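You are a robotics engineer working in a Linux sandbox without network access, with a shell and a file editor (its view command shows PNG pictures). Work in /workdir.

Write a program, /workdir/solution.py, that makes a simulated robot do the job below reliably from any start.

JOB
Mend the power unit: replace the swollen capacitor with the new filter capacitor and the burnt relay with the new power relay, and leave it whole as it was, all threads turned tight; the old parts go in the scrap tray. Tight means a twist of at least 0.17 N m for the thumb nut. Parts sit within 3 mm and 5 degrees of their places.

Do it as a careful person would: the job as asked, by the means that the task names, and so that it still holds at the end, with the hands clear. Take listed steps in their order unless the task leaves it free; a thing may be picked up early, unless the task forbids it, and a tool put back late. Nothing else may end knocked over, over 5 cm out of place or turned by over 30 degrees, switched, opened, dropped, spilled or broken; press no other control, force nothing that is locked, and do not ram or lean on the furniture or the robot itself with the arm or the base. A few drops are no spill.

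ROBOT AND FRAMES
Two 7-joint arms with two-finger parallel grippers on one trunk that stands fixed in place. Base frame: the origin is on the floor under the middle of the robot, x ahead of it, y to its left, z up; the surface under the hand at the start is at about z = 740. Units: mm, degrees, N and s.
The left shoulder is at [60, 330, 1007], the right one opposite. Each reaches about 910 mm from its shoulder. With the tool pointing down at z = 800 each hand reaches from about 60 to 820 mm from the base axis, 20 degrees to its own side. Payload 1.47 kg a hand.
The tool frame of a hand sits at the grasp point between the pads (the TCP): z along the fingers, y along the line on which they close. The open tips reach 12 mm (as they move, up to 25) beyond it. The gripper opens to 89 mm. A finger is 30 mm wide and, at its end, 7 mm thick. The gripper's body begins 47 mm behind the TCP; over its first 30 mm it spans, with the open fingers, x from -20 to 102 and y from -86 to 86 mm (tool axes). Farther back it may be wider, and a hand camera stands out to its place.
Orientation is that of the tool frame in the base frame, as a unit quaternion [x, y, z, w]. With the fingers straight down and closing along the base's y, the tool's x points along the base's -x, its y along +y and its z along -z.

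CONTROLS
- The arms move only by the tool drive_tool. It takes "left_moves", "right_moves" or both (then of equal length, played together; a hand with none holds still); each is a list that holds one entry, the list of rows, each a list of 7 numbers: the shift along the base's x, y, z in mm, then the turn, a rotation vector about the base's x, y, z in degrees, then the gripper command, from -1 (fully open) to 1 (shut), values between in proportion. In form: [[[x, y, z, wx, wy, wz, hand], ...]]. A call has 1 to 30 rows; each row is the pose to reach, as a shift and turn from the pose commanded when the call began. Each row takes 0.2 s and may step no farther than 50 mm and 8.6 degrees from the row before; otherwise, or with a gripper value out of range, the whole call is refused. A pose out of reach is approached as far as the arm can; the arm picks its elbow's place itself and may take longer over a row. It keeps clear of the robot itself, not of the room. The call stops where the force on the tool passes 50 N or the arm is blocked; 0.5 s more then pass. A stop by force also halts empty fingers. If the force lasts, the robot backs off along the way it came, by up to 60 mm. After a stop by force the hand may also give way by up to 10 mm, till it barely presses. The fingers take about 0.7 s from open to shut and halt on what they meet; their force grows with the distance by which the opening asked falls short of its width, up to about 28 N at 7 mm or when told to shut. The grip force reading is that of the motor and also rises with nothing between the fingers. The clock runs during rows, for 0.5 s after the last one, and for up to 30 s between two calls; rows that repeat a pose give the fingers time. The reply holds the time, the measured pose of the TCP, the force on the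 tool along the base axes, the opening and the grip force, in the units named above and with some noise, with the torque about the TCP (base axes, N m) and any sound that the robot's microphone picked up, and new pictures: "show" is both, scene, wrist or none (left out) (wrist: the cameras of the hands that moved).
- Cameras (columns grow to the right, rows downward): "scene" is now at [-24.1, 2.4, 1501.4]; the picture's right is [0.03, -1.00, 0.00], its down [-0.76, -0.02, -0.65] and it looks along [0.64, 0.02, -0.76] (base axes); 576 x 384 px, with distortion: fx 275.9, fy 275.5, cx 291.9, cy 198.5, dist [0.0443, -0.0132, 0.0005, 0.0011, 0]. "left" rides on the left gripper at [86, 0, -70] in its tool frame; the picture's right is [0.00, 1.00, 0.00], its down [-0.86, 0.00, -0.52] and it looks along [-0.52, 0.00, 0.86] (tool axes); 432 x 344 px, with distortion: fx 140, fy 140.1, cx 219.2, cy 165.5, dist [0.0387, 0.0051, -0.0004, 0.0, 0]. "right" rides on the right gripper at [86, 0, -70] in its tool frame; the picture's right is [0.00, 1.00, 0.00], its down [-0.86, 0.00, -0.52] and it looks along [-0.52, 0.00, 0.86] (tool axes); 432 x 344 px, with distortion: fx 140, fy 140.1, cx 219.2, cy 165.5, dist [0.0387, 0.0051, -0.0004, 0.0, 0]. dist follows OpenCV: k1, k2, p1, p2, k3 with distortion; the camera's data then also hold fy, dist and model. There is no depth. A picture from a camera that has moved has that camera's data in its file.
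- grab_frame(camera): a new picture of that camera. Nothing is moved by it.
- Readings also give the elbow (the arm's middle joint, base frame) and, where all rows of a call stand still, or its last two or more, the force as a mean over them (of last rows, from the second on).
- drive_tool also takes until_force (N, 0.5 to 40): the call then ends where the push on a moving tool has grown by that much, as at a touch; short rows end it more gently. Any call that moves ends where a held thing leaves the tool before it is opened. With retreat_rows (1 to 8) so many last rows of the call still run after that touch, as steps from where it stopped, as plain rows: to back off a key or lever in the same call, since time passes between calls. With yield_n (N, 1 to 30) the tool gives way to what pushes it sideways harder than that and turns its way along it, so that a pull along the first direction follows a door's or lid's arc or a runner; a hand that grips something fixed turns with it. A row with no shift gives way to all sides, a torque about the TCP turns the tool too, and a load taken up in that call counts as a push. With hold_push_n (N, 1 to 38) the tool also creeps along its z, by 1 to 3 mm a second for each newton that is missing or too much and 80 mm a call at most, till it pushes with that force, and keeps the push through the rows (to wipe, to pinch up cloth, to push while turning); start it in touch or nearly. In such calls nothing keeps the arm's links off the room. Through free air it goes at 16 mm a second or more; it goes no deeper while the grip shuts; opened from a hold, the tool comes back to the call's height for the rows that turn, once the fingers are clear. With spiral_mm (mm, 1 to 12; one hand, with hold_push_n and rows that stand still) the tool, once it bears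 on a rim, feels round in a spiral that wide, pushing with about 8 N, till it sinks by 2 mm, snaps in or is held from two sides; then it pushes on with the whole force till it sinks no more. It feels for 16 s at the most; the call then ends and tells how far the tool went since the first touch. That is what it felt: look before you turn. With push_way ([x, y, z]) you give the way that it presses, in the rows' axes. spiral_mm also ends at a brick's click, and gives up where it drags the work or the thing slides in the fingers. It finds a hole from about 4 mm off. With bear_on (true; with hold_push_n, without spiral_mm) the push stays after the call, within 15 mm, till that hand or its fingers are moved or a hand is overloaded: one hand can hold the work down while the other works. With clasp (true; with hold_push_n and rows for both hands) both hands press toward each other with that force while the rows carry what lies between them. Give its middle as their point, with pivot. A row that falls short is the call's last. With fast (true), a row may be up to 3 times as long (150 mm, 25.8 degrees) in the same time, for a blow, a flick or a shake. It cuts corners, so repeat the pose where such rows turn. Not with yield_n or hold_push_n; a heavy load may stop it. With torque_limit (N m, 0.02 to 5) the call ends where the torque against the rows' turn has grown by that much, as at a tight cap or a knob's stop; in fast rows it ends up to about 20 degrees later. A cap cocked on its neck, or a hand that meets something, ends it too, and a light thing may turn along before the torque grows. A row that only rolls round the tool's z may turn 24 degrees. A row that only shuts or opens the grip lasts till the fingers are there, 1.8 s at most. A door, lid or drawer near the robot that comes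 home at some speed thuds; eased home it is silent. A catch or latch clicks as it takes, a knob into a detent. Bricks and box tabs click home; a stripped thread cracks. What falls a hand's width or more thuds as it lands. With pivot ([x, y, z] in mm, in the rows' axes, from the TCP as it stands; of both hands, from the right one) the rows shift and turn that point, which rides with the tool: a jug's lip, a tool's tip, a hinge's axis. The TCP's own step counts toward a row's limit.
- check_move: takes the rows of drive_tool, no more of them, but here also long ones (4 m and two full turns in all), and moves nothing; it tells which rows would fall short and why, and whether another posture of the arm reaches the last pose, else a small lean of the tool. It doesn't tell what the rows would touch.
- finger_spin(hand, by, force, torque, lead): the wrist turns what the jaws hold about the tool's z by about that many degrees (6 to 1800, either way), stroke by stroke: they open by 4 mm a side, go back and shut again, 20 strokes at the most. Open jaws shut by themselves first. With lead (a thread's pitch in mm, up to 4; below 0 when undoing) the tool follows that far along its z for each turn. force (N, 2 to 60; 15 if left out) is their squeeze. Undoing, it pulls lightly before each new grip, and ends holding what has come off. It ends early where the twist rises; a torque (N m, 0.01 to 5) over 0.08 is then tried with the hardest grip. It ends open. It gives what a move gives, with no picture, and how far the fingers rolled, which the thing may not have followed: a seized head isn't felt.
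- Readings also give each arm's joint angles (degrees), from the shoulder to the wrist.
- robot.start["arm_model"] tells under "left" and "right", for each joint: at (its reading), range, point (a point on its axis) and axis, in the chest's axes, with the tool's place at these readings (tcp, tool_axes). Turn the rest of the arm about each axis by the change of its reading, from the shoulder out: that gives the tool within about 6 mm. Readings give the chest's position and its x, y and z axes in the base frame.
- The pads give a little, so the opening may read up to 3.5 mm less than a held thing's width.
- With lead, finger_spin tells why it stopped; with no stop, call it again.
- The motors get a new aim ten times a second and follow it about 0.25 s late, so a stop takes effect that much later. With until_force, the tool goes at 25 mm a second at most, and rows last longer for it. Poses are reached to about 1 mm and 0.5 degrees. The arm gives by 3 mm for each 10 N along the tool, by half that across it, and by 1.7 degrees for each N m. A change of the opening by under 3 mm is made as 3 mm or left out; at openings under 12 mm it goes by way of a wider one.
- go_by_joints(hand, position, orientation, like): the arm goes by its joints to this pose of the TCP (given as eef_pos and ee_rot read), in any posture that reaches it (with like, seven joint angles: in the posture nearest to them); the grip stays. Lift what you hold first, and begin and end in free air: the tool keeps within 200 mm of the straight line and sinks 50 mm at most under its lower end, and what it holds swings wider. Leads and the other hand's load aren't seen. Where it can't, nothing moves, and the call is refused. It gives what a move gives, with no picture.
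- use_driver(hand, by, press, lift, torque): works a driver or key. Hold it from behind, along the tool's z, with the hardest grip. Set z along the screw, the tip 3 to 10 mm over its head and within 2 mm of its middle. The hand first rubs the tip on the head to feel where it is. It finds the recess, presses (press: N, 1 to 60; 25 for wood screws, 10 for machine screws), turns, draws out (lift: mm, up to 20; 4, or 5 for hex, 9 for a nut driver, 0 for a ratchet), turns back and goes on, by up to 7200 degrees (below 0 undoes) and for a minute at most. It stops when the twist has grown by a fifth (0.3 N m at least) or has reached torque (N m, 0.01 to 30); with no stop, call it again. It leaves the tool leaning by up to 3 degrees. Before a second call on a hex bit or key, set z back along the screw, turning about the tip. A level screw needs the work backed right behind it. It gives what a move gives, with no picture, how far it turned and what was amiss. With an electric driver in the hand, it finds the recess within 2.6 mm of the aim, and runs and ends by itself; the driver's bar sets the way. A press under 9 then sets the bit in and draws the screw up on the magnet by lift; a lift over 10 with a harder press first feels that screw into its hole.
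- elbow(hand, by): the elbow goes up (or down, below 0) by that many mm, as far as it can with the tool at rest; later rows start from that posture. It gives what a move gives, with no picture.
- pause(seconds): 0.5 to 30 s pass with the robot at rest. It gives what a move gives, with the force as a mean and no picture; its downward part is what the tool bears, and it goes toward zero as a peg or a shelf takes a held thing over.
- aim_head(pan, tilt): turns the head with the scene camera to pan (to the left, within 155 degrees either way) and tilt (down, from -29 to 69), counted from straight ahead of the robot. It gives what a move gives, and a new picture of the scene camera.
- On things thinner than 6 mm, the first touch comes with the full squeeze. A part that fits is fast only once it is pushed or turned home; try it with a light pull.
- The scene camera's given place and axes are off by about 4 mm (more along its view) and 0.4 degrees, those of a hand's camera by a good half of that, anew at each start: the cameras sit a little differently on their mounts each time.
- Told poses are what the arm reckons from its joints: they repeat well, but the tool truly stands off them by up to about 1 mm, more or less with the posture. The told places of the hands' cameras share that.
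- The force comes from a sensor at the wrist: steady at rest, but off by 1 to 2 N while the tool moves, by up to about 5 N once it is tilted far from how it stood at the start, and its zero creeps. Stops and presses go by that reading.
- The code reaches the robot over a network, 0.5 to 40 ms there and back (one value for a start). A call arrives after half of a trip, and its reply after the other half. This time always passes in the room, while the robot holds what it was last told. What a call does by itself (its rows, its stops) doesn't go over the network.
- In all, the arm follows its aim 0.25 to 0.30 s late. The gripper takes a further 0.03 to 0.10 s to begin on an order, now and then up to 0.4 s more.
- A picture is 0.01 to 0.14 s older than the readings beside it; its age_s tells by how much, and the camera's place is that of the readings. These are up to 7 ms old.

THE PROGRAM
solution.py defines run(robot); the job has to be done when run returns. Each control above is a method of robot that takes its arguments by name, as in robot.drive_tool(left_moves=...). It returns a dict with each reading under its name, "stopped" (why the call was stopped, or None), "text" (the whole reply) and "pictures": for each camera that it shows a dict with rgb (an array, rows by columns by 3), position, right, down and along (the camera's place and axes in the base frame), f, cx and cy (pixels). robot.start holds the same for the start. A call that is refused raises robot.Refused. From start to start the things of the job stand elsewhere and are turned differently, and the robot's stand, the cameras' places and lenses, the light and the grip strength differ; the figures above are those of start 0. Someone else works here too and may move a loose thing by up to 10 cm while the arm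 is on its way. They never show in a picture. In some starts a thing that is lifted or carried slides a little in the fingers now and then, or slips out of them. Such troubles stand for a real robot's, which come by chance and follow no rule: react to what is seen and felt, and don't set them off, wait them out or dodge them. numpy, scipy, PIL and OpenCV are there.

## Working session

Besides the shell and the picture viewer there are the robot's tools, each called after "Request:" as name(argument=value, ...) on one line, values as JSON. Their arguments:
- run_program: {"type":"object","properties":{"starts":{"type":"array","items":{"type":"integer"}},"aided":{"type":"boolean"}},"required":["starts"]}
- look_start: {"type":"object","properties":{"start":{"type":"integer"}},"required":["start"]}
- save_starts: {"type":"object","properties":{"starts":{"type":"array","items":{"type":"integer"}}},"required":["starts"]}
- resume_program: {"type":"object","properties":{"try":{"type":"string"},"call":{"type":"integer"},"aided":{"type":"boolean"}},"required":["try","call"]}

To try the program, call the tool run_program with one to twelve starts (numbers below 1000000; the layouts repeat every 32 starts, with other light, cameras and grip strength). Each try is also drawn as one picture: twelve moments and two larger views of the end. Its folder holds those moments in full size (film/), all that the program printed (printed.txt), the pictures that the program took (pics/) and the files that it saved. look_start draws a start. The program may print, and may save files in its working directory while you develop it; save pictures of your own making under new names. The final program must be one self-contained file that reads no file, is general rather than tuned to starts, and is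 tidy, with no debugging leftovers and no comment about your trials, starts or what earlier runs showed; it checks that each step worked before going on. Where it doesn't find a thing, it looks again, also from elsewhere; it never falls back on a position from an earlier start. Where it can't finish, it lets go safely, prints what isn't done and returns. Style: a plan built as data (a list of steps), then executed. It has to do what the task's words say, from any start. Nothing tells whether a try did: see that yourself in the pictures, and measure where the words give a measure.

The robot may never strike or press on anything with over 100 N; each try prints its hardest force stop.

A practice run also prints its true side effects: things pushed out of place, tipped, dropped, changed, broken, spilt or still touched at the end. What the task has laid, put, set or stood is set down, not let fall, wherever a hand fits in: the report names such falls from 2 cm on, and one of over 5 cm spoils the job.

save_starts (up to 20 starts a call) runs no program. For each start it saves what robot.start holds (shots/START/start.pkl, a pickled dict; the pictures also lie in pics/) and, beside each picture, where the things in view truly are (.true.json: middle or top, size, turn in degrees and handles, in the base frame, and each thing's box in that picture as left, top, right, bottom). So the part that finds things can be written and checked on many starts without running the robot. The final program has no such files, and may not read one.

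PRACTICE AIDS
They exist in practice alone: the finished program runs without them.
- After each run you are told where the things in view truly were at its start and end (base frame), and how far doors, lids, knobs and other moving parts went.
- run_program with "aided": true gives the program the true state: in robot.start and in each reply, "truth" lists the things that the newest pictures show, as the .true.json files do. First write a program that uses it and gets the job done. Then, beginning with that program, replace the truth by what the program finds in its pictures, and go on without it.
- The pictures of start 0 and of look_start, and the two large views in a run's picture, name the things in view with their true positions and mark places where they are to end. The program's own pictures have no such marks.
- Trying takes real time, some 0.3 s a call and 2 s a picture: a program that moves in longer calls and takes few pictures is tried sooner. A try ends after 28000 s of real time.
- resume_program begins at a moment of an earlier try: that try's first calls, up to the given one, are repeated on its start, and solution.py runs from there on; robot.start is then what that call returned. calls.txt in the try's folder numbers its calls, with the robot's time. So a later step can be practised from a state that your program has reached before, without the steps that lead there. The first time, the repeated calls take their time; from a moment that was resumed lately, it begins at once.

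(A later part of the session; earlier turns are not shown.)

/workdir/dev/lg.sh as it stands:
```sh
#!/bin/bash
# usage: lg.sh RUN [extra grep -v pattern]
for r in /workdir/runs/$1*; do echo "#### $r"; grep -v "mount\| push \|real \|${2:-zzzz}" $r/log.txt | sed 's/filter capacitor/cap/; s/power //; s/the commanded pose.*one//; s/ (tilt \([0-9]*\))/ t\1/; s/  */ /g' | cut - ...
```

```bash
cd /workdir; dev/lg.sh 051_start240 | cut -c1-220 | head -200
```

```text
#### /workdir/runs/051_start240
== find the unit, the tray and the new parts [0 0s]
[8 12s] v2 spot unit at [664.3 80.2 784.5] yaw -90.7 tilt 0 ERR [-0.7 0.2 -0.5] yaw -0.7 t0 [0.89, 0.81, 0.47] 0.4s
[8 12s] v2 spot scrap tray at [ 577.5 -109.2 750.3] yaw 16.4 tilt 0 ERR [ 0.5 0.8 -0.7] yaw 0.4 t0 [1.6, 1.59, 0.74] 0.2s
[8 12s] v2 spot poster at [833. -8.1 751.5] yaw -87.4 tilt 0 [1.09, 1.06, 0.68] 0.8s
[8 12s] v2 spot cap at [527.4 149. 754.4] yaw -151.4 tilt 90 ERR [ 1.4 1. -0.6] yaw 1.6 t90 [1.31, 1.3, 1.29] 1.8s
[8 12s] v2 spot relay at [637.7 236.1 753.9] yaw 60.2 tilt 90 ERR [11.7 2.1 -2.1] yaw 142.2 t95 [1.31, 1.28, 1.13] 1.4s
== take the thumb nut off [8 12s]
[16 28s] v3 spot unit at [664.9 80.2 785.6] yaw -90.1 tilt 0 ERR [-0.1 0.2 0.6] yaw -0.1 t0 [1.4, 1.37, 1.37] 0.4s
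[21 34s] shut left 22.4 grip 28.4 [-0.2 0.3 0.2]
 room [40.0, -340.0]
[41 122s] finger_spin {'fingers rolled': -670.0, 'strokes': 4} it has come off its thread and is still held z 861.4 w 21.7
 carried in 2 calls: least x over edge 55, top 35
 feel set_down short 17.7
== take the guard off [49 138s]
[54 145s] v4 spot unit at [664.8 80.1 784.8] yaw -90.1 tilt 0 ERR [-0.2 0.1 -0.2] yaw -0.1 t0 [1.27, 1.26, 1.26] 0.4s
[59 152s] shut left 56.0 grip 27.3 [-0.1 0.1 0.5]
 carried in 3 calls: least x over edge 100, top 122
 feel set_down short 15.2
== pull the swollen capacitor [68 180s]
[80 195s] v5 spot unit at [665.9 80.2 785.3] yaw -90.1 tilt 0 ERR [0.9 0.2 0.3] yaw -0.1 t0 [1.51, 1.51, 1.51] 0.6s
[85 202s] shut right 30.0 grip 27.4 [-0.1 0. 0.6]
[86 204s] drive_tool {'heard': 'pop'} None z 837.0 w 30.0
== put the swollen capacitor in the scrap tray [87 206s]
 carried in 8 calls: least x over edge 138, top 72
[97 216s] v6 held swollen capacitor moved [-1.6 0.1 0.9] [0. 1.9 0. ] ERR [-0.3 0.5 0.5] yaw 0.1 t0
[97 216s] v6 spot scrap tray at [ 576.6 -108.6 752.2] yaw 16.1 tilt 0 ERR [-0.4 1.4 1.2] yaw 0.1 t0 [1.49, 1.49, 1.49] 0.3s
 feel set_down short 14.9
[108 228s] v7 spot scrap tray at [ 577.9 -108.8 751.6] yaw 16.4 tilt 0 ERR [0.9 1.2 0.6] yaw 0.4 t0 [1.68, 1.68, 1.68] 0.2s
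 tray 0 100 True
== plug in the cap [108 228s]
[117 244s] v8 spot cap at [525.8 148.7 754.4] yaw -153.2 tilt 90 ERR [-0.2 0.7 -0.6] yaw -0.2 t90 [1.35, 1.35, 1.34] 1.0s
 traced at [525.7 149. 754.4] yaw -153.1 tilt 92 ERR [-0.3 1. -0.6] yaw -0.1 t90
[121 249s] v9 spot cap at [525.3 148.6 755. ] yaw -152.4 tilt 90 ERR [-0.7 0.6 -0. ] yaw 0.6 t90 [1.52, 1.52, 1.51] 1.1s
 traced at [525.2 148.7 755. ] yaw -152.6 tilt 92 ERR [-0.8 0.7 -0. ] yaw 0.4 t90
[125 256s] shut left 29.6 grip 27.8 [0.1 0.2 0.2]
[128 257s] v10 held cap moved [-0.2 0.2 0. ] [ 0. -0.7 0. ] ERR [0.5 1.1 0.2] yaw 154.3 t90
 pick left ('use', array([-0.6, -2.4, 27.4]))
 carried in 3 calls: least x over edge 112, top 58
[134 276s] v11 held cap moved [-0.6 0. 0.2] [ 0. -1.1 0. ] ERR [-1. 0.2 -0.1] yaw -0.2 t53
 key True -0.5
[140 287s] v12 held cap moved [ 0.5 0.1 -0.9] [ 0. -0.8 -0. ] ERR [-0.4 0.3 -0.8] yaw -0.2 t53
[144 291s] shut right 30.0 grip 27.9 [ 0.2 -0.7 0.6]
 carried in 8 calls: least x over edge 121, top 90
[163 312s] v13 held cap moved [-0.3 0. 0.4] [0. 0.1 0. ] ERR [ 0.9 0.1 -0.5] yaw 0.9 t0
[163 312s] v13 spot unit at [665.2 79.7 785.1] yaw -90.8 tilt 0 ERR [1.2 0.7 0.1] yaw 0.2 t0 [1.16, 1.16, 1.16] 0.3s
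 sockets [ 0.1 -0. -0. ]
 [166 318s] touch [ 0. 0. 10.] xyh [ 0. -0.1 8.2] rot [ 0.3 -0.1 9.9] F [0.4 0.1 0.4] T [40. 0. 20.] ([694.0, 31.0, 799.0], -82.0, 2)
 [167 320s] sweep -20 -> -1.0 xyh [ 0.6 -0.7 6.8] rot [-0. -0.2 -1. ] F [0.6 0.3 1.9] T [-20. -50. 80.] ([695.0, 30.0, 798.0], -94.0, 2)
 [168 322s] sweep 20 -> 6.6 xyh [ 0.8 -0.4 6.6] rot [ 0.2 -0.5 6.6] F [0.2 0.2 1.4] T [ 20. 10. -80.] ([695.0, 31.0, 798.0], -87.0, 2)
[182 338s] drive_tool {'heard': 'snap'} None z 820.7 w 30.0
 [183 341s] let go xyh [ 0.5 -0.1 -0. ] rot [ 0.4 -1.5 3.1] F [ 1.6 0.9 -2.5] T [ 0. -80. 0.] ([694.0, 31.0, 791.0], -91.0, 1)
== pull the burnt relay [186 344s]
[190 348s] v14 spot unit at [664.7 79.4 785.5] yaw -91.0 tilt 0 ERR [0.7 0.4 0.5] yaw 0.0 t0 [1.62, 1.62, 1.62] 0.5s
[195 355s] shut right 26.0 grip 28.0 [-1.1 -2.2 0.8]
[196 357s] drive_tool {'heard': 'pop'} None z 829.3 w 26.0
== put the burnt relay in the scrap tray [197 358s]
 carried in 8 calls: least x over edge 104, top 81
[207 368s] v15 held burnt relay moved [-0.7 0. 0.7] [0. 0.4 0. ] ERR [0.4 0.1 0.2] yaw 0.2 t0
[207 368s] v15 spot scrap tray at [ 578.9 -120. 751.7] yaw 16.5 tilt 0 ERR [2.9 0. 0.7] yaw 0.5 t0 [1.42, 1.4, 1.31] 0.3s
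 carried in 8 calls: least x over edge 104, top 57
[217 377s] v16 held burnt relay moved [-0.1 0. 0.1] [ 0. -0.1 0. ] ERR [ 0.4 0. -0.4] yaw 0.2 t0
[217 377s] v16 spot scrap tray at [ 578.9 -120.1 751.9] yaw 16.1 tilt 0 ERR [ 2.9 -0.1 0.9] yaw 0.1 t0 [1.33, 1.33, 1.19] 0.3s
 feel set_down short 16.2
[228 389s] v17 spot scrap tray at [ 576.2 -118.7 751.2] yaw 16.3 tilt 0 ERR [0.2 1.3 0.2] yaw 0.3 t0 [1.44, 1.42, 1.4] 0.3s
 tray 100 221 True
== plug in the relay [228 389s]
[234 398s] v18 spot relay at [627.6 233.6 753.5] yaw 151.6 tilt 90 ERR [ 1.6 -0.4 -2.5] yaw -126.4 t95 [1.4, 1.38, 1.15] 0.8s
 traced at [626.1 234.2 753.4] yaw 151.7 tilt 96 ERR [ 0.1 0.2 -2.6] yaw -126.3 t95
[238 402s] v19 spot relay at [625.7 233.5 754.4] yaw 150.9 tilt 96 ERR [-0.3 -0.5 -1.6] yaw -127.1 t95 [1.47, 1.38, 1.37] 0.7s
 traced at [625.2 233.9 755. ] yaw 152.5 tilt 97 ERR [-0.8 -0.1 -1. ] yaw -125.5 t95
[242 409s] shut left 26.4 grip 28.0 [0. 0.9 1.3]
[245 411s] v20 held relay moved [ 0.3 0. -0.8] [-0. -0.9 0. ] ERR [0.9 0.5 0.6] yaw -128.7 t95
 pick left ('use', array([ 7.1, -5.2, -27.8]))
[249 419s] v21 held relay moved [-1.7 0. -0.1] [0. 5.9 0. ] ERR [ 2. -0.5 -9.2] yaw 1.9 t87
 key False 0.0
[255 429s] v22 held relay moved [-0.2 -0. 0.2] [-0. 0.1 0. ] ERR [ 1.8 -0.5 -9.1] yaw 0.9 t87
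 key False 0.0
[258 433s] v23 held relay moved [-0.1 0. -0.2] [ 0. 0.1 -0. ] ERR [ 1.5 -0.4 -10.1] yaw 0.9 t87
 key False 0.0
[262 440s] v24 held relay moved [ 3.8 0.5 -3.2] [-0.4 0.2 -0. ] ERR [ 5.2 0.1 -13. ] yaw 0.9 t87
 key False 0.0
[265 444s] v25 held relay moved [-1.1 -0.1 0.5] [-0. -0.2 -0. ] ERR [ 0.5 -0.5 -9.4] yaw -0.1 t87
 key False 0.0
[270 452s] v26 held relay moved [-0.2 2.4 -4.8] [-0. -5.1 0.2] ERR [ 1.3 2. -14.5] yaw -0.4 t87
 key False 0.0
[273 456s] v27 held relay moved [-0.4 -0. -0. ] [ 0. 0.1 -0. ] ERR [ 1.2 -0.5 -9.9] yaw -0.1 t87
 key False 0.0
[276 460s] v28 held relay moved [-0.6 -0.1 0.2] [ 0. -0.1 -0. ] ERR [ 0.9 -0.5 -9.6] yaw -0.1 t87
 key False 0.0
plug in the relay: the power relay's key mark can't be made out
 carried in 2 calls: least x over edge 100, top 68
 feel set_down short 32.0
[284 475s] v29 held relay moved [-0.4 -0. 0.3] [ 0. -0.1 0. ] ERR [-0.3 0.6 -8.7] yaw 179.2 t116
plug in the relay: the power relay didn't come to rest where it should
 carried in 3 calls: least x over edge 161, top 50
 feel set_down short 31.3
[293 496s] v30 held relay moved [-0.6 -0. 0.3] [ 0. -0.6 -0. ] ERR [-0.4 1.2 -8. ] yaw 179.8 t116
plug in the relay: the power relay didn't come to rest where it should
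 carried in 9 calls: least x over edge 126, top 711
 feel set_down short 32.2
[308 518s] v31 held relay moved [-0.3 0. -0.1] [ 0. -0.7 0. ] ERR [ 0.4 0.4 -9.3] yaw 179.8 t117
plug in the relay: the power relay didn't come to rest where it should
 feel set_down short 32.3
[315 528s] v32 held relay moved [-0.1 0. 0.5] [0. 1.1 0. ] ERR [-0.6 0.9 -9. ] yaw 179.9 t118
plug in the relay: the power relay didn't come to rest where it should
 feel set_down short 31.9
[322 539s] v33 held relay moved [-0.4 -0. 0.2] [ 0. -0.3 -0. ] ERR [-0.3 0.2 -8.8] yaw 180.0 t117
plug in the relay: the power relay didn't come to rest where it should
plug in the relay: the left arm has no free way to [ 522. -224. 788.]
plug in the relay: the left arm has no free way to [ 522. -224. 788.]
plug in the relay: the left arm has no free way to [ 522. -224. 788.]
plug in the relay: the left arm has no free way to [ 522. -224. 788.]
Can't plug in the relay: 10 attempts went wrong.
clearing the left hand: there is no free spot for the relay
clearing the left hand: there is no free spot for the relay
 feel let_go_safely short 43.2
Not done: plug in the relay; put the guard back; screw the thumb nut tight; take the hands clear
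```

```bash
cd /workdir; cat dev/show.py; python3 dev/show.py 051_start240 18:90 19:110 20:140 21:140 22:140 29:140
```

```text
# usage: show.py run n[:size] ...   draws saved views with the fits made in them
from vis import *
SH={'power_u':UNIT,'scrap_t':TRAY,'poster':POSTER,'thumb_n':NUT,'guard':GUARD,'swollen':OLD_CAPACITOR,'burnt_r':OLD_RELAY,'filter_':CAPACITOR,'power_r':RELAY}
def rundir(r): return glob.glob(f'/workdir/runs/{r}*')[0]
def load(r,n):
    d=pickle.load(open(f'{rundir(r)}/v{n:03d}.pkl','rb')); return View(d['pic'],d['tool'],d['w'],d['mount']).without_hand(),d
if __name__=='__main__':
    ims=[]; r=None
    for a in sys.argv[1:]:
        if '_' in a: r=a; continue
        p=a.split(':'); n=int(p[0]); v,d=load(r,n)
        items=[(SH[f.split('/')[-1][5:-4]],pickle.load(open(f,'rb'))[1]) for f in sorted(glob.glob(f'{rundir(r)}/f{n:03d}_*'))]
        items=[i for i in items if i[1] is not None]; items.sort(key=lambda i:len(i[0].edges) if i[0] is not UNIT else 1e5)
        if len(p)>1:
            size=int(p[1]); c=(float(p[2]),float(p[3])) if len(p)>2 else None if items else (216,180)
            ims.append(draw(v,items,size,400/size,centre=c,text=f'{r} {n}'))
        else: ims.append(draw(v,items,(432,344),1.25,centre=(216,172),text=f'{r} {n}'))
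    sheet(ims,3 if any(':' not in a and '_' not in a for a in sys.argv[1:]) else 4)
```

```bash
cd /workdir; cat dev/src/10_base.py dev/src/22_shapes.py dev/src/25_view.py
```

```text
"""Mend the power unit: swap its capacitor and its relay, then close it up again.

The right hand opens the unit, pulls the old parts and plugs in the new ones.
The new parts lie on their sides, so the left hand lifts each one by its pin end
and offers it to the right hand, which takes it by the head.

Lengths are in mm, angles in degrees, forces in N; poses are 4 x 4 matrices.
"""
import copy
import itertools
from collections import namedtuple

import cv2
import numpy as np
from scipy.spatial.distance import cdist
from scipy.spatial.transform import Rotation as Rot

TABLE = 740.0


class Failed(Exception):
    """A step that can't be finished."""


class Slipped(Exception):
    """An attempt that went wrong in a way that a fresh attempt may mend."""


# ---------------------------------------------------------------- poses

def shift(x=0.0, y=0.0, z=0.0):
    pose = np.eye(4)
    pose[:3, 3] = x, y, z
    return pose


def turn(x=0.0, y=0.0, z=0.0):
    pose = np.eye(4)
    pose[:3, :3] = cv2.Rodrigues(np.radians([x, y, z]))[0]
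    return pose


def inv(pose):
    return np.linalg.inv(pose)


def carry(pose, points):
    return np.asarray(points, float) @ pose[:3, :3].T + pose[:3, 3]


def rotvec(pose):
    return Rot.from_matrix(pose[:3, :3]).as_rotvec(degrees=True)


def heading(vector):
    return float(np.degrees(np.arctan2(vector[1], vector[0])))


def wrap(angle, period=360.0):
    return (angle + period / 2) % period - period / 2


def unit_vector(vector):
    vector = np.asarray(vector, float)
    return vector / np.maximum(np.linalg.norm(vector, axis=-1, keepdims=True), 1e-9)


def flat(x, y, z=TABLE, yaw=0.0):
    """The pose of a level thing."""
    return shift(x, y, z) @ turn(z=yaw)


FINGERS_DOWN = turn(y=180)


def over(x, y, z, yaw=0.0):
    """A tool pose with the fingers down; at yaw 0 the camera is on the robot's side."""
    return flat(x, y, z, yaw) @ FINGERS_DOWN


def raised(pose, by):
    return shift(z=by) @ pose


def at_height(pose, z):
    return raised(pose, z - pose[2, 3])


def apart(first, second):
    return float(np.linalg.norm((first - second)[:3, 3]))


def aligning(start, end):
    """The least turn that takes one direction into another."""
    axis = np.cross(start, end)
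    return turn(*unit_vector(axis) * np.degrees(np.arctan2(np.linalg.norm(axis), np.dot(start, end))))


UP = np.array([0.0, 0.0, 1.0])
LEVEL = np.eye(4)
Box = namedtuple("Box", "pose half")


def box(pose, x, y, z):
    """The box that spans these ranges in the frame of the pose."""
    low, high = np.array([x, y, z], float).T
    return Box(pose @ shift(*(low + high) / 2), (high - low) / 2)


def distance_to(boxes, points):
    """The signed distance from each point to the nearest of the boxes."""
    nearest = np.full(points.shape[:-1], 1e4)
    for pose, half in boxes:
        beyond = np.abs((points - pose[:3, 3]) @ pose[:3, :3]) - half
        gap = np.linalg.norm(np.maximum(beyond, 0), axis=-1) + np.minimum(beyond.max(-1), 0)
        nearest = np.minimum(nearest, gap)
    return nearest


# ---------------------------------------------------------------- shapes

class Shape:
    """What a camera sees of a thing.

    edges: rows of (point, direction, normal of one face, normal of the other face, way to the redder side).
    spots: rows of (point, normal times area), each with the name of its colour.
    solids: boxes that hide what lies behind them.
    """

    def __init__(self, edges, spots, colours, solids=()):
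        self.edges, self.spots = np.reshape(edges, (-1, 5, 3)), np.reshape(spots, (-1, 2, 3))
        self.colours, self.solids = np.array(colours, str), list(solids)

    def __add__(self, other):
        return Shape(np.vstack([self.edges, other.edges]), np.vstack([self.spots, other.spots]),
                     np.r_[self.colours, other.colours], self.solids + other.solids)

    def placed(self, pose):
        edges, spots = self.edges @ pose[:3, :3].T, self.spots @ pose[:3, :3].T
        edges[:, 0] += pose[:3, 3]
        spots[:, 0] += pose[:3, 3]
        return Shape(edges, spots, self.colours, [Box(pose @ place, half) for place, half in self.solids])

    def edges_only(self):
        return Shape(self.edges, [], [])

    @property
    def middle(self):
        return self.edges[:, 0].mean(0)


NOTHING = Shape([], [], [])
# Whether a colour is redder (1) or bluer (-1) than what usually lies beside it.
WARMTH = {"blue": -1, "slate": -1, "orange": 1, "red": 1, "yellow": 1, "brass": 1, "cream": 1, "silver": 1}


def rectangle(x, y):
    return np.array([[x[0], y[0]], [x[1], y[0]], [x[1], y[1]], [x[0], y[1]]], float)


def square(half):
    return rectangle((-half, half), (-half, half))


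def circle(radius, count=36):
    angles = np.linspace(0, 2 * np.pi, count, endpoint=False)
    return radius * np.c_[np.cos(angles), np.sin(angles)]


def shares(length, step):
    count = max(1, round(length / step))
    return (np.arange(count) + 0.5) / count


def line(start, end, normal, other=(0, 0, 0), step=2.5, warm=(0, 0, 0)):
    """An edge between faces with these normals; with one normal, a border painted on that face."""
    start, way = np.array(start, float), np.subtract(end, start)
    return Shape([[start + share * way, unit_vector(way), normal, other, warm]
                  for share in shares(np.linalg.norm(way), step)], [], [])


def face(outline, z, colour, up=1.0, step=2.5):
    """The spots of a level face."""
    low, size = outline.min(0), np.ptp(outline, axis=0)
    grid = [low + size * (a, b) for a in shares(size[0], step) for b in shares(size[1], step)]
    spots = [[(*point, z), (0, 0, up * size.prod() / len(grid))] for point in grid
             if colour and cv2.pointPolygonTest(outline.astype(np.float32), tuple(point), False) > 0]
    return Shape([], spots, [colour] * len(spots))


def patch(outline, z, colour, step=2.5):
    """A level patch of colour with its border."""
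    borders = (line((*a, z), (*b, z), UP, step=step, warm=WARMTH.get(colour, 0) * np.cross(UP, (*b - a, 0)))
               for a, b in zip(outline, np.roll(outline, -1, 0)))
    return sum(borders, face(outline, z, colour, step=1.5 * step))


def prism(outline, z, side=None, top=None, bottom=None, step=2.5, rims=(0, 1)):
    """An upright solid with these colours; rims tells which of the lower and the upper rim show as edges."""
    shape = face(outline, z[1], top, 1.0, 1.5 * step) + face(outline, z[0], bottom, -1.0, 1.5 * step)
    ends, cold = np.roll(outline, -1, 0), -WARMTH.get(side, 0)
    normals = unit_vector(np.c_[(ends - outline)[:, ::-1] * (1, -1), np.zeros(len(ends))])
    for a, b, normal, before in zip(outline, ends, normals, np.roll(normals, 1, 0)):
        shape += line((*a, z[0]), (*a, z[1]), normal, before, step, cold * (normal + before))
        for rim in rims:
            lid = (2 * rim - 1) * UP
            shape += line((*a, z[rim]), (*b, z[rim]), normal, lid, step, cold * (normal + lid))
        wide, high = np.linalg.norm(b - a), z[1] - z[0]
        grid = [(*(a + (b - a) * s), z[0] + high * t) for s in shares(wide, 2 * step) for t in shares(high, 2 * step)]
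        if side:
            shape += Shape([], [[point, normal * wide * high / len(grid)] for point in grid], [side] * len(grid))
    return shape


def solid(x, y, z):
    return Shape([], [], [], [box(np.eye(4), x, y, z)])


def corners(of):
    signs = np.array([[x, y, z] for x in (-1, 1) for y in (-1, 1) for z in (-1, 1)])
    return carry(of.pose, signs * of.half)


def hidden(points, eye, boxes):
    """Which points lie behind one of the boxes."""
    behind = np.zeros(len(points), bool)
    for pose, half in boxes:
        start = (eye - pose[:3, 3]) @ pose[:3, :3]
        way = (points - eye) @ pose[:3, :3] + 1e-9
        cuts = np.stack([(0.6 - half - start) / way, (half - 0.6 - start) / way])
        behind |= np.maximum(cuts.min(0).max(1), 0) < np.minimum(cuts.max(0).min(1), 1)
    return behind


# ---------------------------------------------------------------- pictures

NOMINAL_MOUNT = shift(86, 0, -70) @ turn(y=-31.12) @ turn(z=90)

# Hue (middle, half width), and the ranges of saturation and of brightness against the picture's highlights.
# A bore's brightness is taken against its surroundings; for a slotted wall, it is that of the ripple.
COLOURS = {
    "table": ((195, 30), (0.04, 0.24), (0.6, 9)),
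    "slate": ((215, 14), (0.20, 0.60), (0.12, 0.85)),
    "blue": ((228, 12), (0.33, 9), (0.10, 9)),
    "orange": ((22, 14), (0.26, 9), (0.06, 9)),
    "red": ((0, 10), (0.45, 9), (0.22, 9)),
    "yellow": ((51, 11), (0.30, 9), (0.40, 9)),
    "brass": ((42, 12), (0.30, 9), (0.15, 9)),
    "bore": ((30, 35), (0.40, 9), (-9, 0.72)),
    "brown": ((33, 22), (0.13, 0.68), (-9, 0.8)),
    "slotted": ((0, 999), (-9, 0.3), (0.13, 9)),
    "silver": ((0, 999), (-9, 0.28), (0.25, 9)),
    "white": ((0, 999), (-9, 0.055), (0.85, 9)),
    "black": ((0, 999), (-9, 0.7), (-9, 0.28)),
}
# How much a match proves, for colours that the surroundings have as well.
PROOF = {"silver": 0.05, "black": 0.6}


def ramp(value, width):
    return np.clip(0.5 + value / width, 0, 1)


class View:
    """A hand camera's picture and the camera's pose (x right, y down, z along the view)."""

    def __init__(self, picture, tool, width, mount):
        rgb = np.asarray(picture["rgb"], np.float32)
        body = rgb[-34:, 170:270].mean((0, 1))
        rgb = rgb * (body.mean() / body)
        self.rgb = rgb / np.percentile(rgb[:260].max(-1), 88)
        self.lens = np.array([[picture["f"], 0, picture["cx"] - 0.5],
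                              [0, picture.get("fy", picture["f"]), picture["cy"] - 0.5], [0, 0, 1]])
        self.dist = np.array(picture.get("dist", np.zeros(5)), float)
        self.tool, self.width, self.pose = tool, width, tool @ mount
        self.eye = self.pose[:3, 3]
        self.hsv = cv2.cvtColor(cv2.GaussianBlur(self.rgb, (0, 0), 0.7), cv2.COLOR_RGB2HSV)
        self.clear = np.zeros(rgb.shape[:2], np.float32)
        self.clear[2:-2, 2:-2] = 1
        self.maps = {}

    def pixels(self, points):
        """Where points of the base frame show in the picture."""
        local = (np.asarray(points, float) - self.eye) @ self.pose[:3, :3]
        x, y = np.moveaxis(np.clip(local[..., :2] / np.maximum(local[..., 2:], 1e-3), -3, 3), -1, 0)
        k1, k2, p1, p2, k3 = self.dist
        r2 = x * x + y * y
        scale = 1 + np.minimum(r2, 4) * (k1 + np.minimum(r2, 4) * (k2 + k3 * np.minimum(r2, 4)))
        bent = np.stack([x * scale + 2 * p1 * x * y + p2 * (r2 + 2 * x * x),
                         y * scale + p1 * (r2 + 2 * y * y) + 2 * p2 * x * y], -1)
        return bent * self.lens.diagonal()[:2] + self.lens[:2, 2]

    def on_level(self, pixels, z):
        """The points at height z that show at these pixels."""
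        pixels = np.asarray(pixels, float)
        straight = cv2.undistortPoints(pixels.reshape(-1, 1, 2), self.lens, self.dist).reshape(pixels.shape)
        rays = np.concatenate([straight, np.ones_like(straight[..., :1])], -1) @ self.pose[:3, :3].T
        return self.eye + rays * (z - self.eye[2]) / np.minimum(rays[..., 2:], -1e-3)

    def without(self, hulls):
        """A copy in which whatever lies in line with each of these sets of corners counts as hidden."""
        view = copy.copy(self)
        view.clear, view.maps = self.clear.copy(), {}
        for points in hulls:
            hull = cv2.convexHull(np.round(self.pixels(points)).astype(np.int32))
            cv2.fillConvexPoly(view.clear, hull, 0)
            cv2.polylines(view.clear, [hull], True, 0, 2)
        return view

    def without_hand(self):
        tip, half = tip_reach(self.width), self.width / 2
        pad = [(0, 0), (7.5, 0), (12, 14), (0, 46), (15, 46)]
        link = [(2, 34), (20, 34), (2, 66), (86 - half, tip + 62)]
        hulls = [[(x, side * (half + out), tip - back) for out, back in outline for x in (-FINGER_HALF, FINGER_HALF)]
                 for outline in (pad, link) for side in (-1, 1)]
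        hulls.append([(x, y, -57) for x in (0, 53) for y in (-60, 60)])
        return self.without([carry(self.tool, hull) for hull in hulls])

    def colour(self, name):
        """For each pixel up to 1 where it has that colour, less than 0 where it hasn't, and 0 where it is hidden."""
        if name.startswith("not "):
            return 0.4 * self.clear - self.colour(name[4:])
        if name not in self.maps:
            (hue, hues), (pale, rich), (dim, bright) = COLOURS[name]
            h, s, v = np.moveaxis(self.hsv, -1, 0)
            if name == "bore":
                v = v / np.maximum(cv2.morphologyEx(v, cv2.MORPH_CLOSE, np.ones((11, 11))), 1e-3)
            elif name == "slotted":
                low, high = (cv2.morphologyEx(v, way, np.ones((7, 7))) for way in (cv2.MORPH_OPEN, cv2.MORPH_CLOSE))
                v = cv2.GaussianBlur((high - low) / (high + 0.1), (0, 0), 1.5)
            match = (ramp(hues - np.abs(wrap(h - hue)), 6) * ramp(s - pale, 0.04 + 0.15 * max(pale, 0))
                     * ramp(rich - s, 0.08) * ramp(v - dim, 0.1) * ramp(bright - v, 0.12))
            self.maps[name] = (((0.6 + PROOF.get(name, 1)) * match - 0.6) * self.clear).astype(np.float32)
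        return self.maps[name]

    def outlines(self):
        """A map of twice the size that peaks on edges, faint or strong, and tells which way they run."""
        if "outlines" not in self.maps:
            large = cv2.resize(self.rgb, None, fx=2, fy=2, interpolation=cv2.INTER_CUBIC)
            light = cv2.GaussianBlur(np.maximum(large, 0.01) ** 1.5, (0, 0), 1.0)
            dx, dy = (cv2.Sobel(light, -1, *order, scale=0.25) for order in ((1, 0), (0, 1)))
            xx, yy, xy = (dx * dx).sum(-1), (dy * dy).sum(-1), (dx * dy).sum(-1)
            around = cv2.GaussianBlur(xx + yy, (0, 0), 3.0) + 0.001 * light.mean(-1) ** (2 / 3)
            self.maps["outlines"] = np.dstack([xx - yy, 2 * xy]) / around[..., None]
        return self.maps["outlines"]

    @staticmethod
    def read(image, pixels, method=cv2.INTER_LINEAR):
        """The image's values at pixels given as a table of rows and columns."""
        return cv2.remap(image, pixels.astype(np.float32), None, method, borderMode=cv2.BORDER_CONSTANT)

    def shows(self, name, points):
        """The colour's agreement at points of the base frame, given as a table of rows and columns."""
        return self.read(self.colour(name), self.pixels(points))


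# ---------------------------------------------------------------- fitting shapes to pictures

def nudged(pose, pivot, axes, nudges):
    """The pose after each row of nudges: a shift along the axes and a turn about them at the pivot."""
    nudges, pivot, axes = np.atleast_2d(nudges), carry(pose, pivot), axes[:3, :3]
    turns = Rot.from_rotvec(nudges[:, 3:] @ axes.T, degrees=True).as_matrix()
    poses = np.tile(np.eye(4), (len(nudges), 1, 1))
    poses[:, :3, :3] = turns @ pose[:3, :3]
    poses[:, :3, 3] = pivot + nudges[:, :3] @ axes.T + turns @ (pose[:3, 3] - pivot)
    return poses


def likeness(shape, poses, views):
    """How well the shape's colours agree with the pictures at each pose, from -1 to 1."""
    poses = np.reshape(poses, (-1, 4, 4))
    turns = poses[:, :3, :3].transpose(0, 2, 1)
    points, normals = shape.spots[:, 0] @ turns + poses[:, None, :3, 3], shape.spots[:, 1] @ turns
    score, total = np.zeros(len(poses)), np.zeros(len(poses))
    for view in views:
        toward = view.eye - points
        areas = np.maximum(np.sum(normals * toward, -1), 0) / np.sum(toward * toward, -1) ** 1.5
        pixels = view.pixels(points)
        for name in np.unique(shape.colours):
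            chosen = shape.colours == name
            score += np.sum(areas[:, chosen] * view.read(view.colour(name), pixels[:, chosen]), 1)
        total += np.sum(areas * (0.4 + 0.6 * view.read(view.clear, pixels)), 1)
    return score / max(total.max(), 1e-9)


def seek(shape, pose, views, spread, axes=LEVEL, rounds=9, count=140):
    """Search round a pose for the one where the colours agree best. Gives it and its likeness."""
    random, spread = np.random.default_rng(1), np.array(spread, float)
    middle, reach = np.zeros(6), spread
    for _ in range(rounds):
        nudges = np.vstack([middle, middle + reach * random.normal(size=(count, 6))])
        far = np.sum((nudges / np.maximum(spread, 1e-9)) ** 2, 1)
        scores = likeness(shape, nudged(pose, shape.middle, axes, nudges), views) - 0.002 * far
        best = nudges[np.argsort(-scores)[:count // 12]]
        middle, reach = best[:count // 30].mean(0), 0.3 * reach + 0.8 * best.std(0)
    found = nudged(pose, shape.middle, axes, middle)[0]
    return found, likeness(shape, found, views)[0]


def edges_in_sight(shape, pose, view):
    """The shape's outlines, creases and painted borders that face the camera."""
    eye = carry(inv(pose), view.eye)
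    points, _, first, second, _ = np.moveaxis(shape.edges, 1, 0)
    facing = np.array([np.sum(normal * unit_vector(eye - points), 1) for normal in (first, second)])
    crease = (np.sum(first * second, 1) < 0.7) & (facing.min(0) > 0.2)
    return shape.edges[(((facing[0] > 0) ^ (facing[1] > 0)) | crease) & ~hidden(points, eye, shape.solids)]


def trace(shape, pose, views, spread, axes=LEVEL):
    """Search round a pose for the one whose edges the pictures show best. It must fit clearly better to lie far off.

    Colours play no part, as a glossy thing takes on those of its surroundings when seen from close by.
    """
    random, spread, sights = np.random.default_rng(1), np.array(spread, float), []
    for view in views:
        points, ways = np.moveaxis(edges_in_sight(shape, pose, view)[:, :2], 1, 0)
        x, y = (view.pixels(carry(pose, points + ways)) - view.pixels(carry(pose, points))).T
        lengths = np.hypot(x, y) + 1e-6
        sights.append((view, points, np.c_[y * y - x * x, -2 * x * y] / lengths[:, None] / lengths.sum()))
    nudges = random.normal(size=(1500, 6)) * random.uniform(0.1, 1.5, (1500, 1))
    for jitter in 0.25 * 0.65 ** np.arange(7):
        poses = nudged(pose, shape.middle, axes, nudges * spread)
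        scores = -0.03 * np.sum(np.log1p((4 * nudges) ** 2) + 0.3 * nudges ** 2, 1)
        for view, points, weights in sights:
            pixels = view.pixels(points @ poses[:, :3, :3].transpose(0, 2, 1) + poses[:, None, :3, 3])
            scores += np.einsum("nec,ec->n", view.read(view.outlines(), 2 * pixels + 0.5), weights)
        best = nudges[np.argsort(-scores)[:40]]
        one, other = best[random.integers(40, size=(2, 400))]
        nudges = np.vstack([best, np.repeat(best, 10, 0) + 0.5 * (one - other) * (jitter < 0.15)
                            + jitter * random.normal(size=(400, 6)) * random.uniform(size=(400, 1))])
    return poses[scores.argmax()]


# Blur spreads the bright side of an edge into the dark one, by up to so many pixels.
GLARE = 0.8


def edge_offsets(shape, pose, view, reach):
    """The shape's points on edges in sight, their normals in the picture, and where the picture has an edge."""
    edges = edges_in_sight(shape, pose, view)
    pixels = view.pixels(carry(pose, edges[:, 0]))
    shown = view.read(view.clear, pixels[None])[0] > 0.9 if len(edges) else []
    (points, ways, _, _, warm), pixels = np.moveaxis(edges[shown], 1, 0), pixels[shown]
    if not len(points):
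        return points, pixels, np.zeros(0), np.zeros(0)
    along = unit_vector(view.pixels(carry(pose, points + 0.5 * ways)) - pixels)
    across = along[:, ::-1] * (1, -1)
    sense = np.sign(np.sum((view.pixels(carry(pose, points + 0.5 * unit_vector(warm))) - pixels) * across, 1))
    steps = np.arange(-reach - 1, reach + 1.01, 0.5)
    scan = pixels[:, None] + steps[:, None] * across[:, None]
    profile = sum(view.read(view.rgb, scan + side * along[:, None], cv2.INTER_CUBIC) for side in (-1, 0, 1)) / 3
    profile = cv2.GaussianBlur(profile, (5, 1), 1.0, borderType=cv2.BORDER_REPLICATE)
    slope = np.linalg.norm(profile[:, 2:] - profile[:, :-2], axis=-1)
    warmth = (profile[..., 0] - profile[..., 2]) / (np.abs(profile[..., 0] + profile[..., 2]) + 0.08)
    before, here, after = slope[:, :-2], slope[:, 1:-1], slope[:, 2:]
    peaks = here * (here >= before) * (here > after)
    peaks *= ramp(sense[:, None] * (warmth[:, 4:] - warmth[:, :-4]) + 0.015, 0.06)
    rows, best = np.arange(len(points)), np.argmax(peaks * np.exp(-(steps[2:-2] / reach) ** 2), 1)
    bend = np.minimum(before + after - 2 * here, -1e-6)[rows, best]
    offsets = steps[2:-2][best] + np.clip(0.25 * (before - after)[rows, best] / bend, -0.25, 0.25)
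    one, other = np.maximum([profile[rows, best].sum(1), profile[rows, best + 4].sum(1)], 0.01)
    offsets -= GLARE * (one - other) / (one + other)
    return points, across, offsets, peaks[rows, best] ** 2 / (peaks[rows, best] ** 2 + 0.04 ** 2)


def snap(shape, pose, views, spread, axes=LEVEL, reaches=(3, 3, 2, 2, 1.5, 1.5, 1.5)):
    """Move a nearly right pose till the shape's edges lie on the pictures'. Gives it and the share that do."""
    nudge, share = np.zeros(6), 0.0
    prior = 1 / np.maximum(spread, 1e-3) ** 2
    for reach in reaches:
        poses = nudged(pose, shape.middle, axes, nudge + np.vstack([np.zeros(6), 0.01 * np.eye(6)]))
        rows = []
        for view in views:
            points, across, offsets, trust = edge_offsets(shape, poses[0], view, reach)
            pixels = view.pixels([carry(each, points) for each in poses])
            rows.append(np.c_[np.sum((pixels[1:] - pixels[0]) * across, -1).T / 0.01, offsets, trust])
        rows = np.vstack(rows)
        slopes, offsets, trust, step = rows[:, :6], rows[:, 6], rows[:, 7], np.zeros(6)
        for scale in (0.6 * reach, 0.35 * reach, 0.3 * reach):
            weights = trust / (1 + ((offsets - slopes @ step) / scale) ** 2) ** 2
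            step = np.linalg.solve(slopes.T * weights @ slopes + np.diag(prior),
                                   slopes.T @ (weights * offsets) - prior * nudge)
        nudge += step
        share = np.sum(trust * (np.abs(offsets - slopes @ step) < 0.75)) / max(len(trust), 20)
    return nudged(pose, shape.middle, axes, nudge)[0], share


def agreement(shape, pose, view):
    """How well the shape's colours and edges together agree with the picture, up to 2."""
    return likeness(shape, pose, [view])[0] + snap(shape, pose, [view], [0.3] * 6, reaches=[1.5])[1]


def find_mount(picture, width):
    """How a hand's camera truly sits, from where its own fingers show in a picture."""
    view, pads = View(picture, np.eye(4), width, NOMINAL_MOUNT), pad_shape(width)
    rough, _ = seek(pads, np.eye(4), [view], (2, 2, 1, 0, 0, 0), NOMINAL_MOUNT)
    fine, share = snap(pads, rough, [view], (3, 3, 4, 0, 0, 0), NOMINAL_MOUNT, (4, 3, 3, 2, 2, 1.5, 1.5))
    return inv(fine) @ NOMINAL_MOUNT, share


def grid(x, y, z, step):
    """A table of level points that covers these ranges."""
    return np.stack(np.broadcast_arrays(np.arange(*x, step)[:, None], np.arange(*y, step), z), -1)


def find_table(views):
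    """The ranges of x and y that the table's top covers, or None."""
    points = grid((150, 1100), (-700, 900), TABLE, 5)
    top = np.max([view.shows("table", points) for view in views], 0) > 0.3
    _, labels, sizes, _ = cv2.connectedComponentsWithStats(cv2.morphologyEx(
        top.astype(np.uint8), cv2.MORPH_OPEN, np.ones((5, 5))))
    if len(sizes) < 2 or sizes[1:, cv2.CC_STAT_AREA].max() < 3000:
        return None
    x, y, _ = points[labels == 1 + sizes[1:, cv2.CC_STAT_AREA].argmax()].T
    return tuple(np.percentile(x, [0.3, 99.7])), tuple(np.percentile(y, [0.3, 99.7]))


def search(thing, rest, count, views, x, y, level):
    """Look for a thing that rests in this way within these ranges. Gives the poses where its colours agree best."""
    shape, step, found = thing.shape, thing.size / 5, []
    anchor = carry(rest, shape.spots[shape.colours == thing.colour, 0].mean(0))
    cells = grid(x, y, level + anchor[2], step)
    if cells.size:
        coloured = np.max([view.shows(thing.colour, cells) for view in views], 0)
        cells = cells[cv2.morphologyEx(coloured, cv2.MORPH_CLOSE, np.ones((5, 5))) > 0.05]
    if not cells.size:
        return found
    turned = np.array([turn(z=yaw) @ shift(*-anchor) @ rest for yaw in thing.yaws])
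    tried = np.concatenate([shift(*cell) @ turned for cell in cells[::1 + len(cells) // 300]])
    scores = likeness(shape, tried, views)
    while len(found) < count and scores.max() > 0:
        pose = tried[scores.argmax()]
        found.append(seek(shape, pose, views, (0.6 * step, 0.6 * step, 0, 0, 0, 9), rounds=6, count=90)[0])
        alike = tried[:, :3, thing.axis] @ pose[:3, thing.axis] > 0.7
        scores[alike & (np.linalg.norm((tried - pose)[:, :3, 3], axis=1) < thing.size)] = -1
    return found
```

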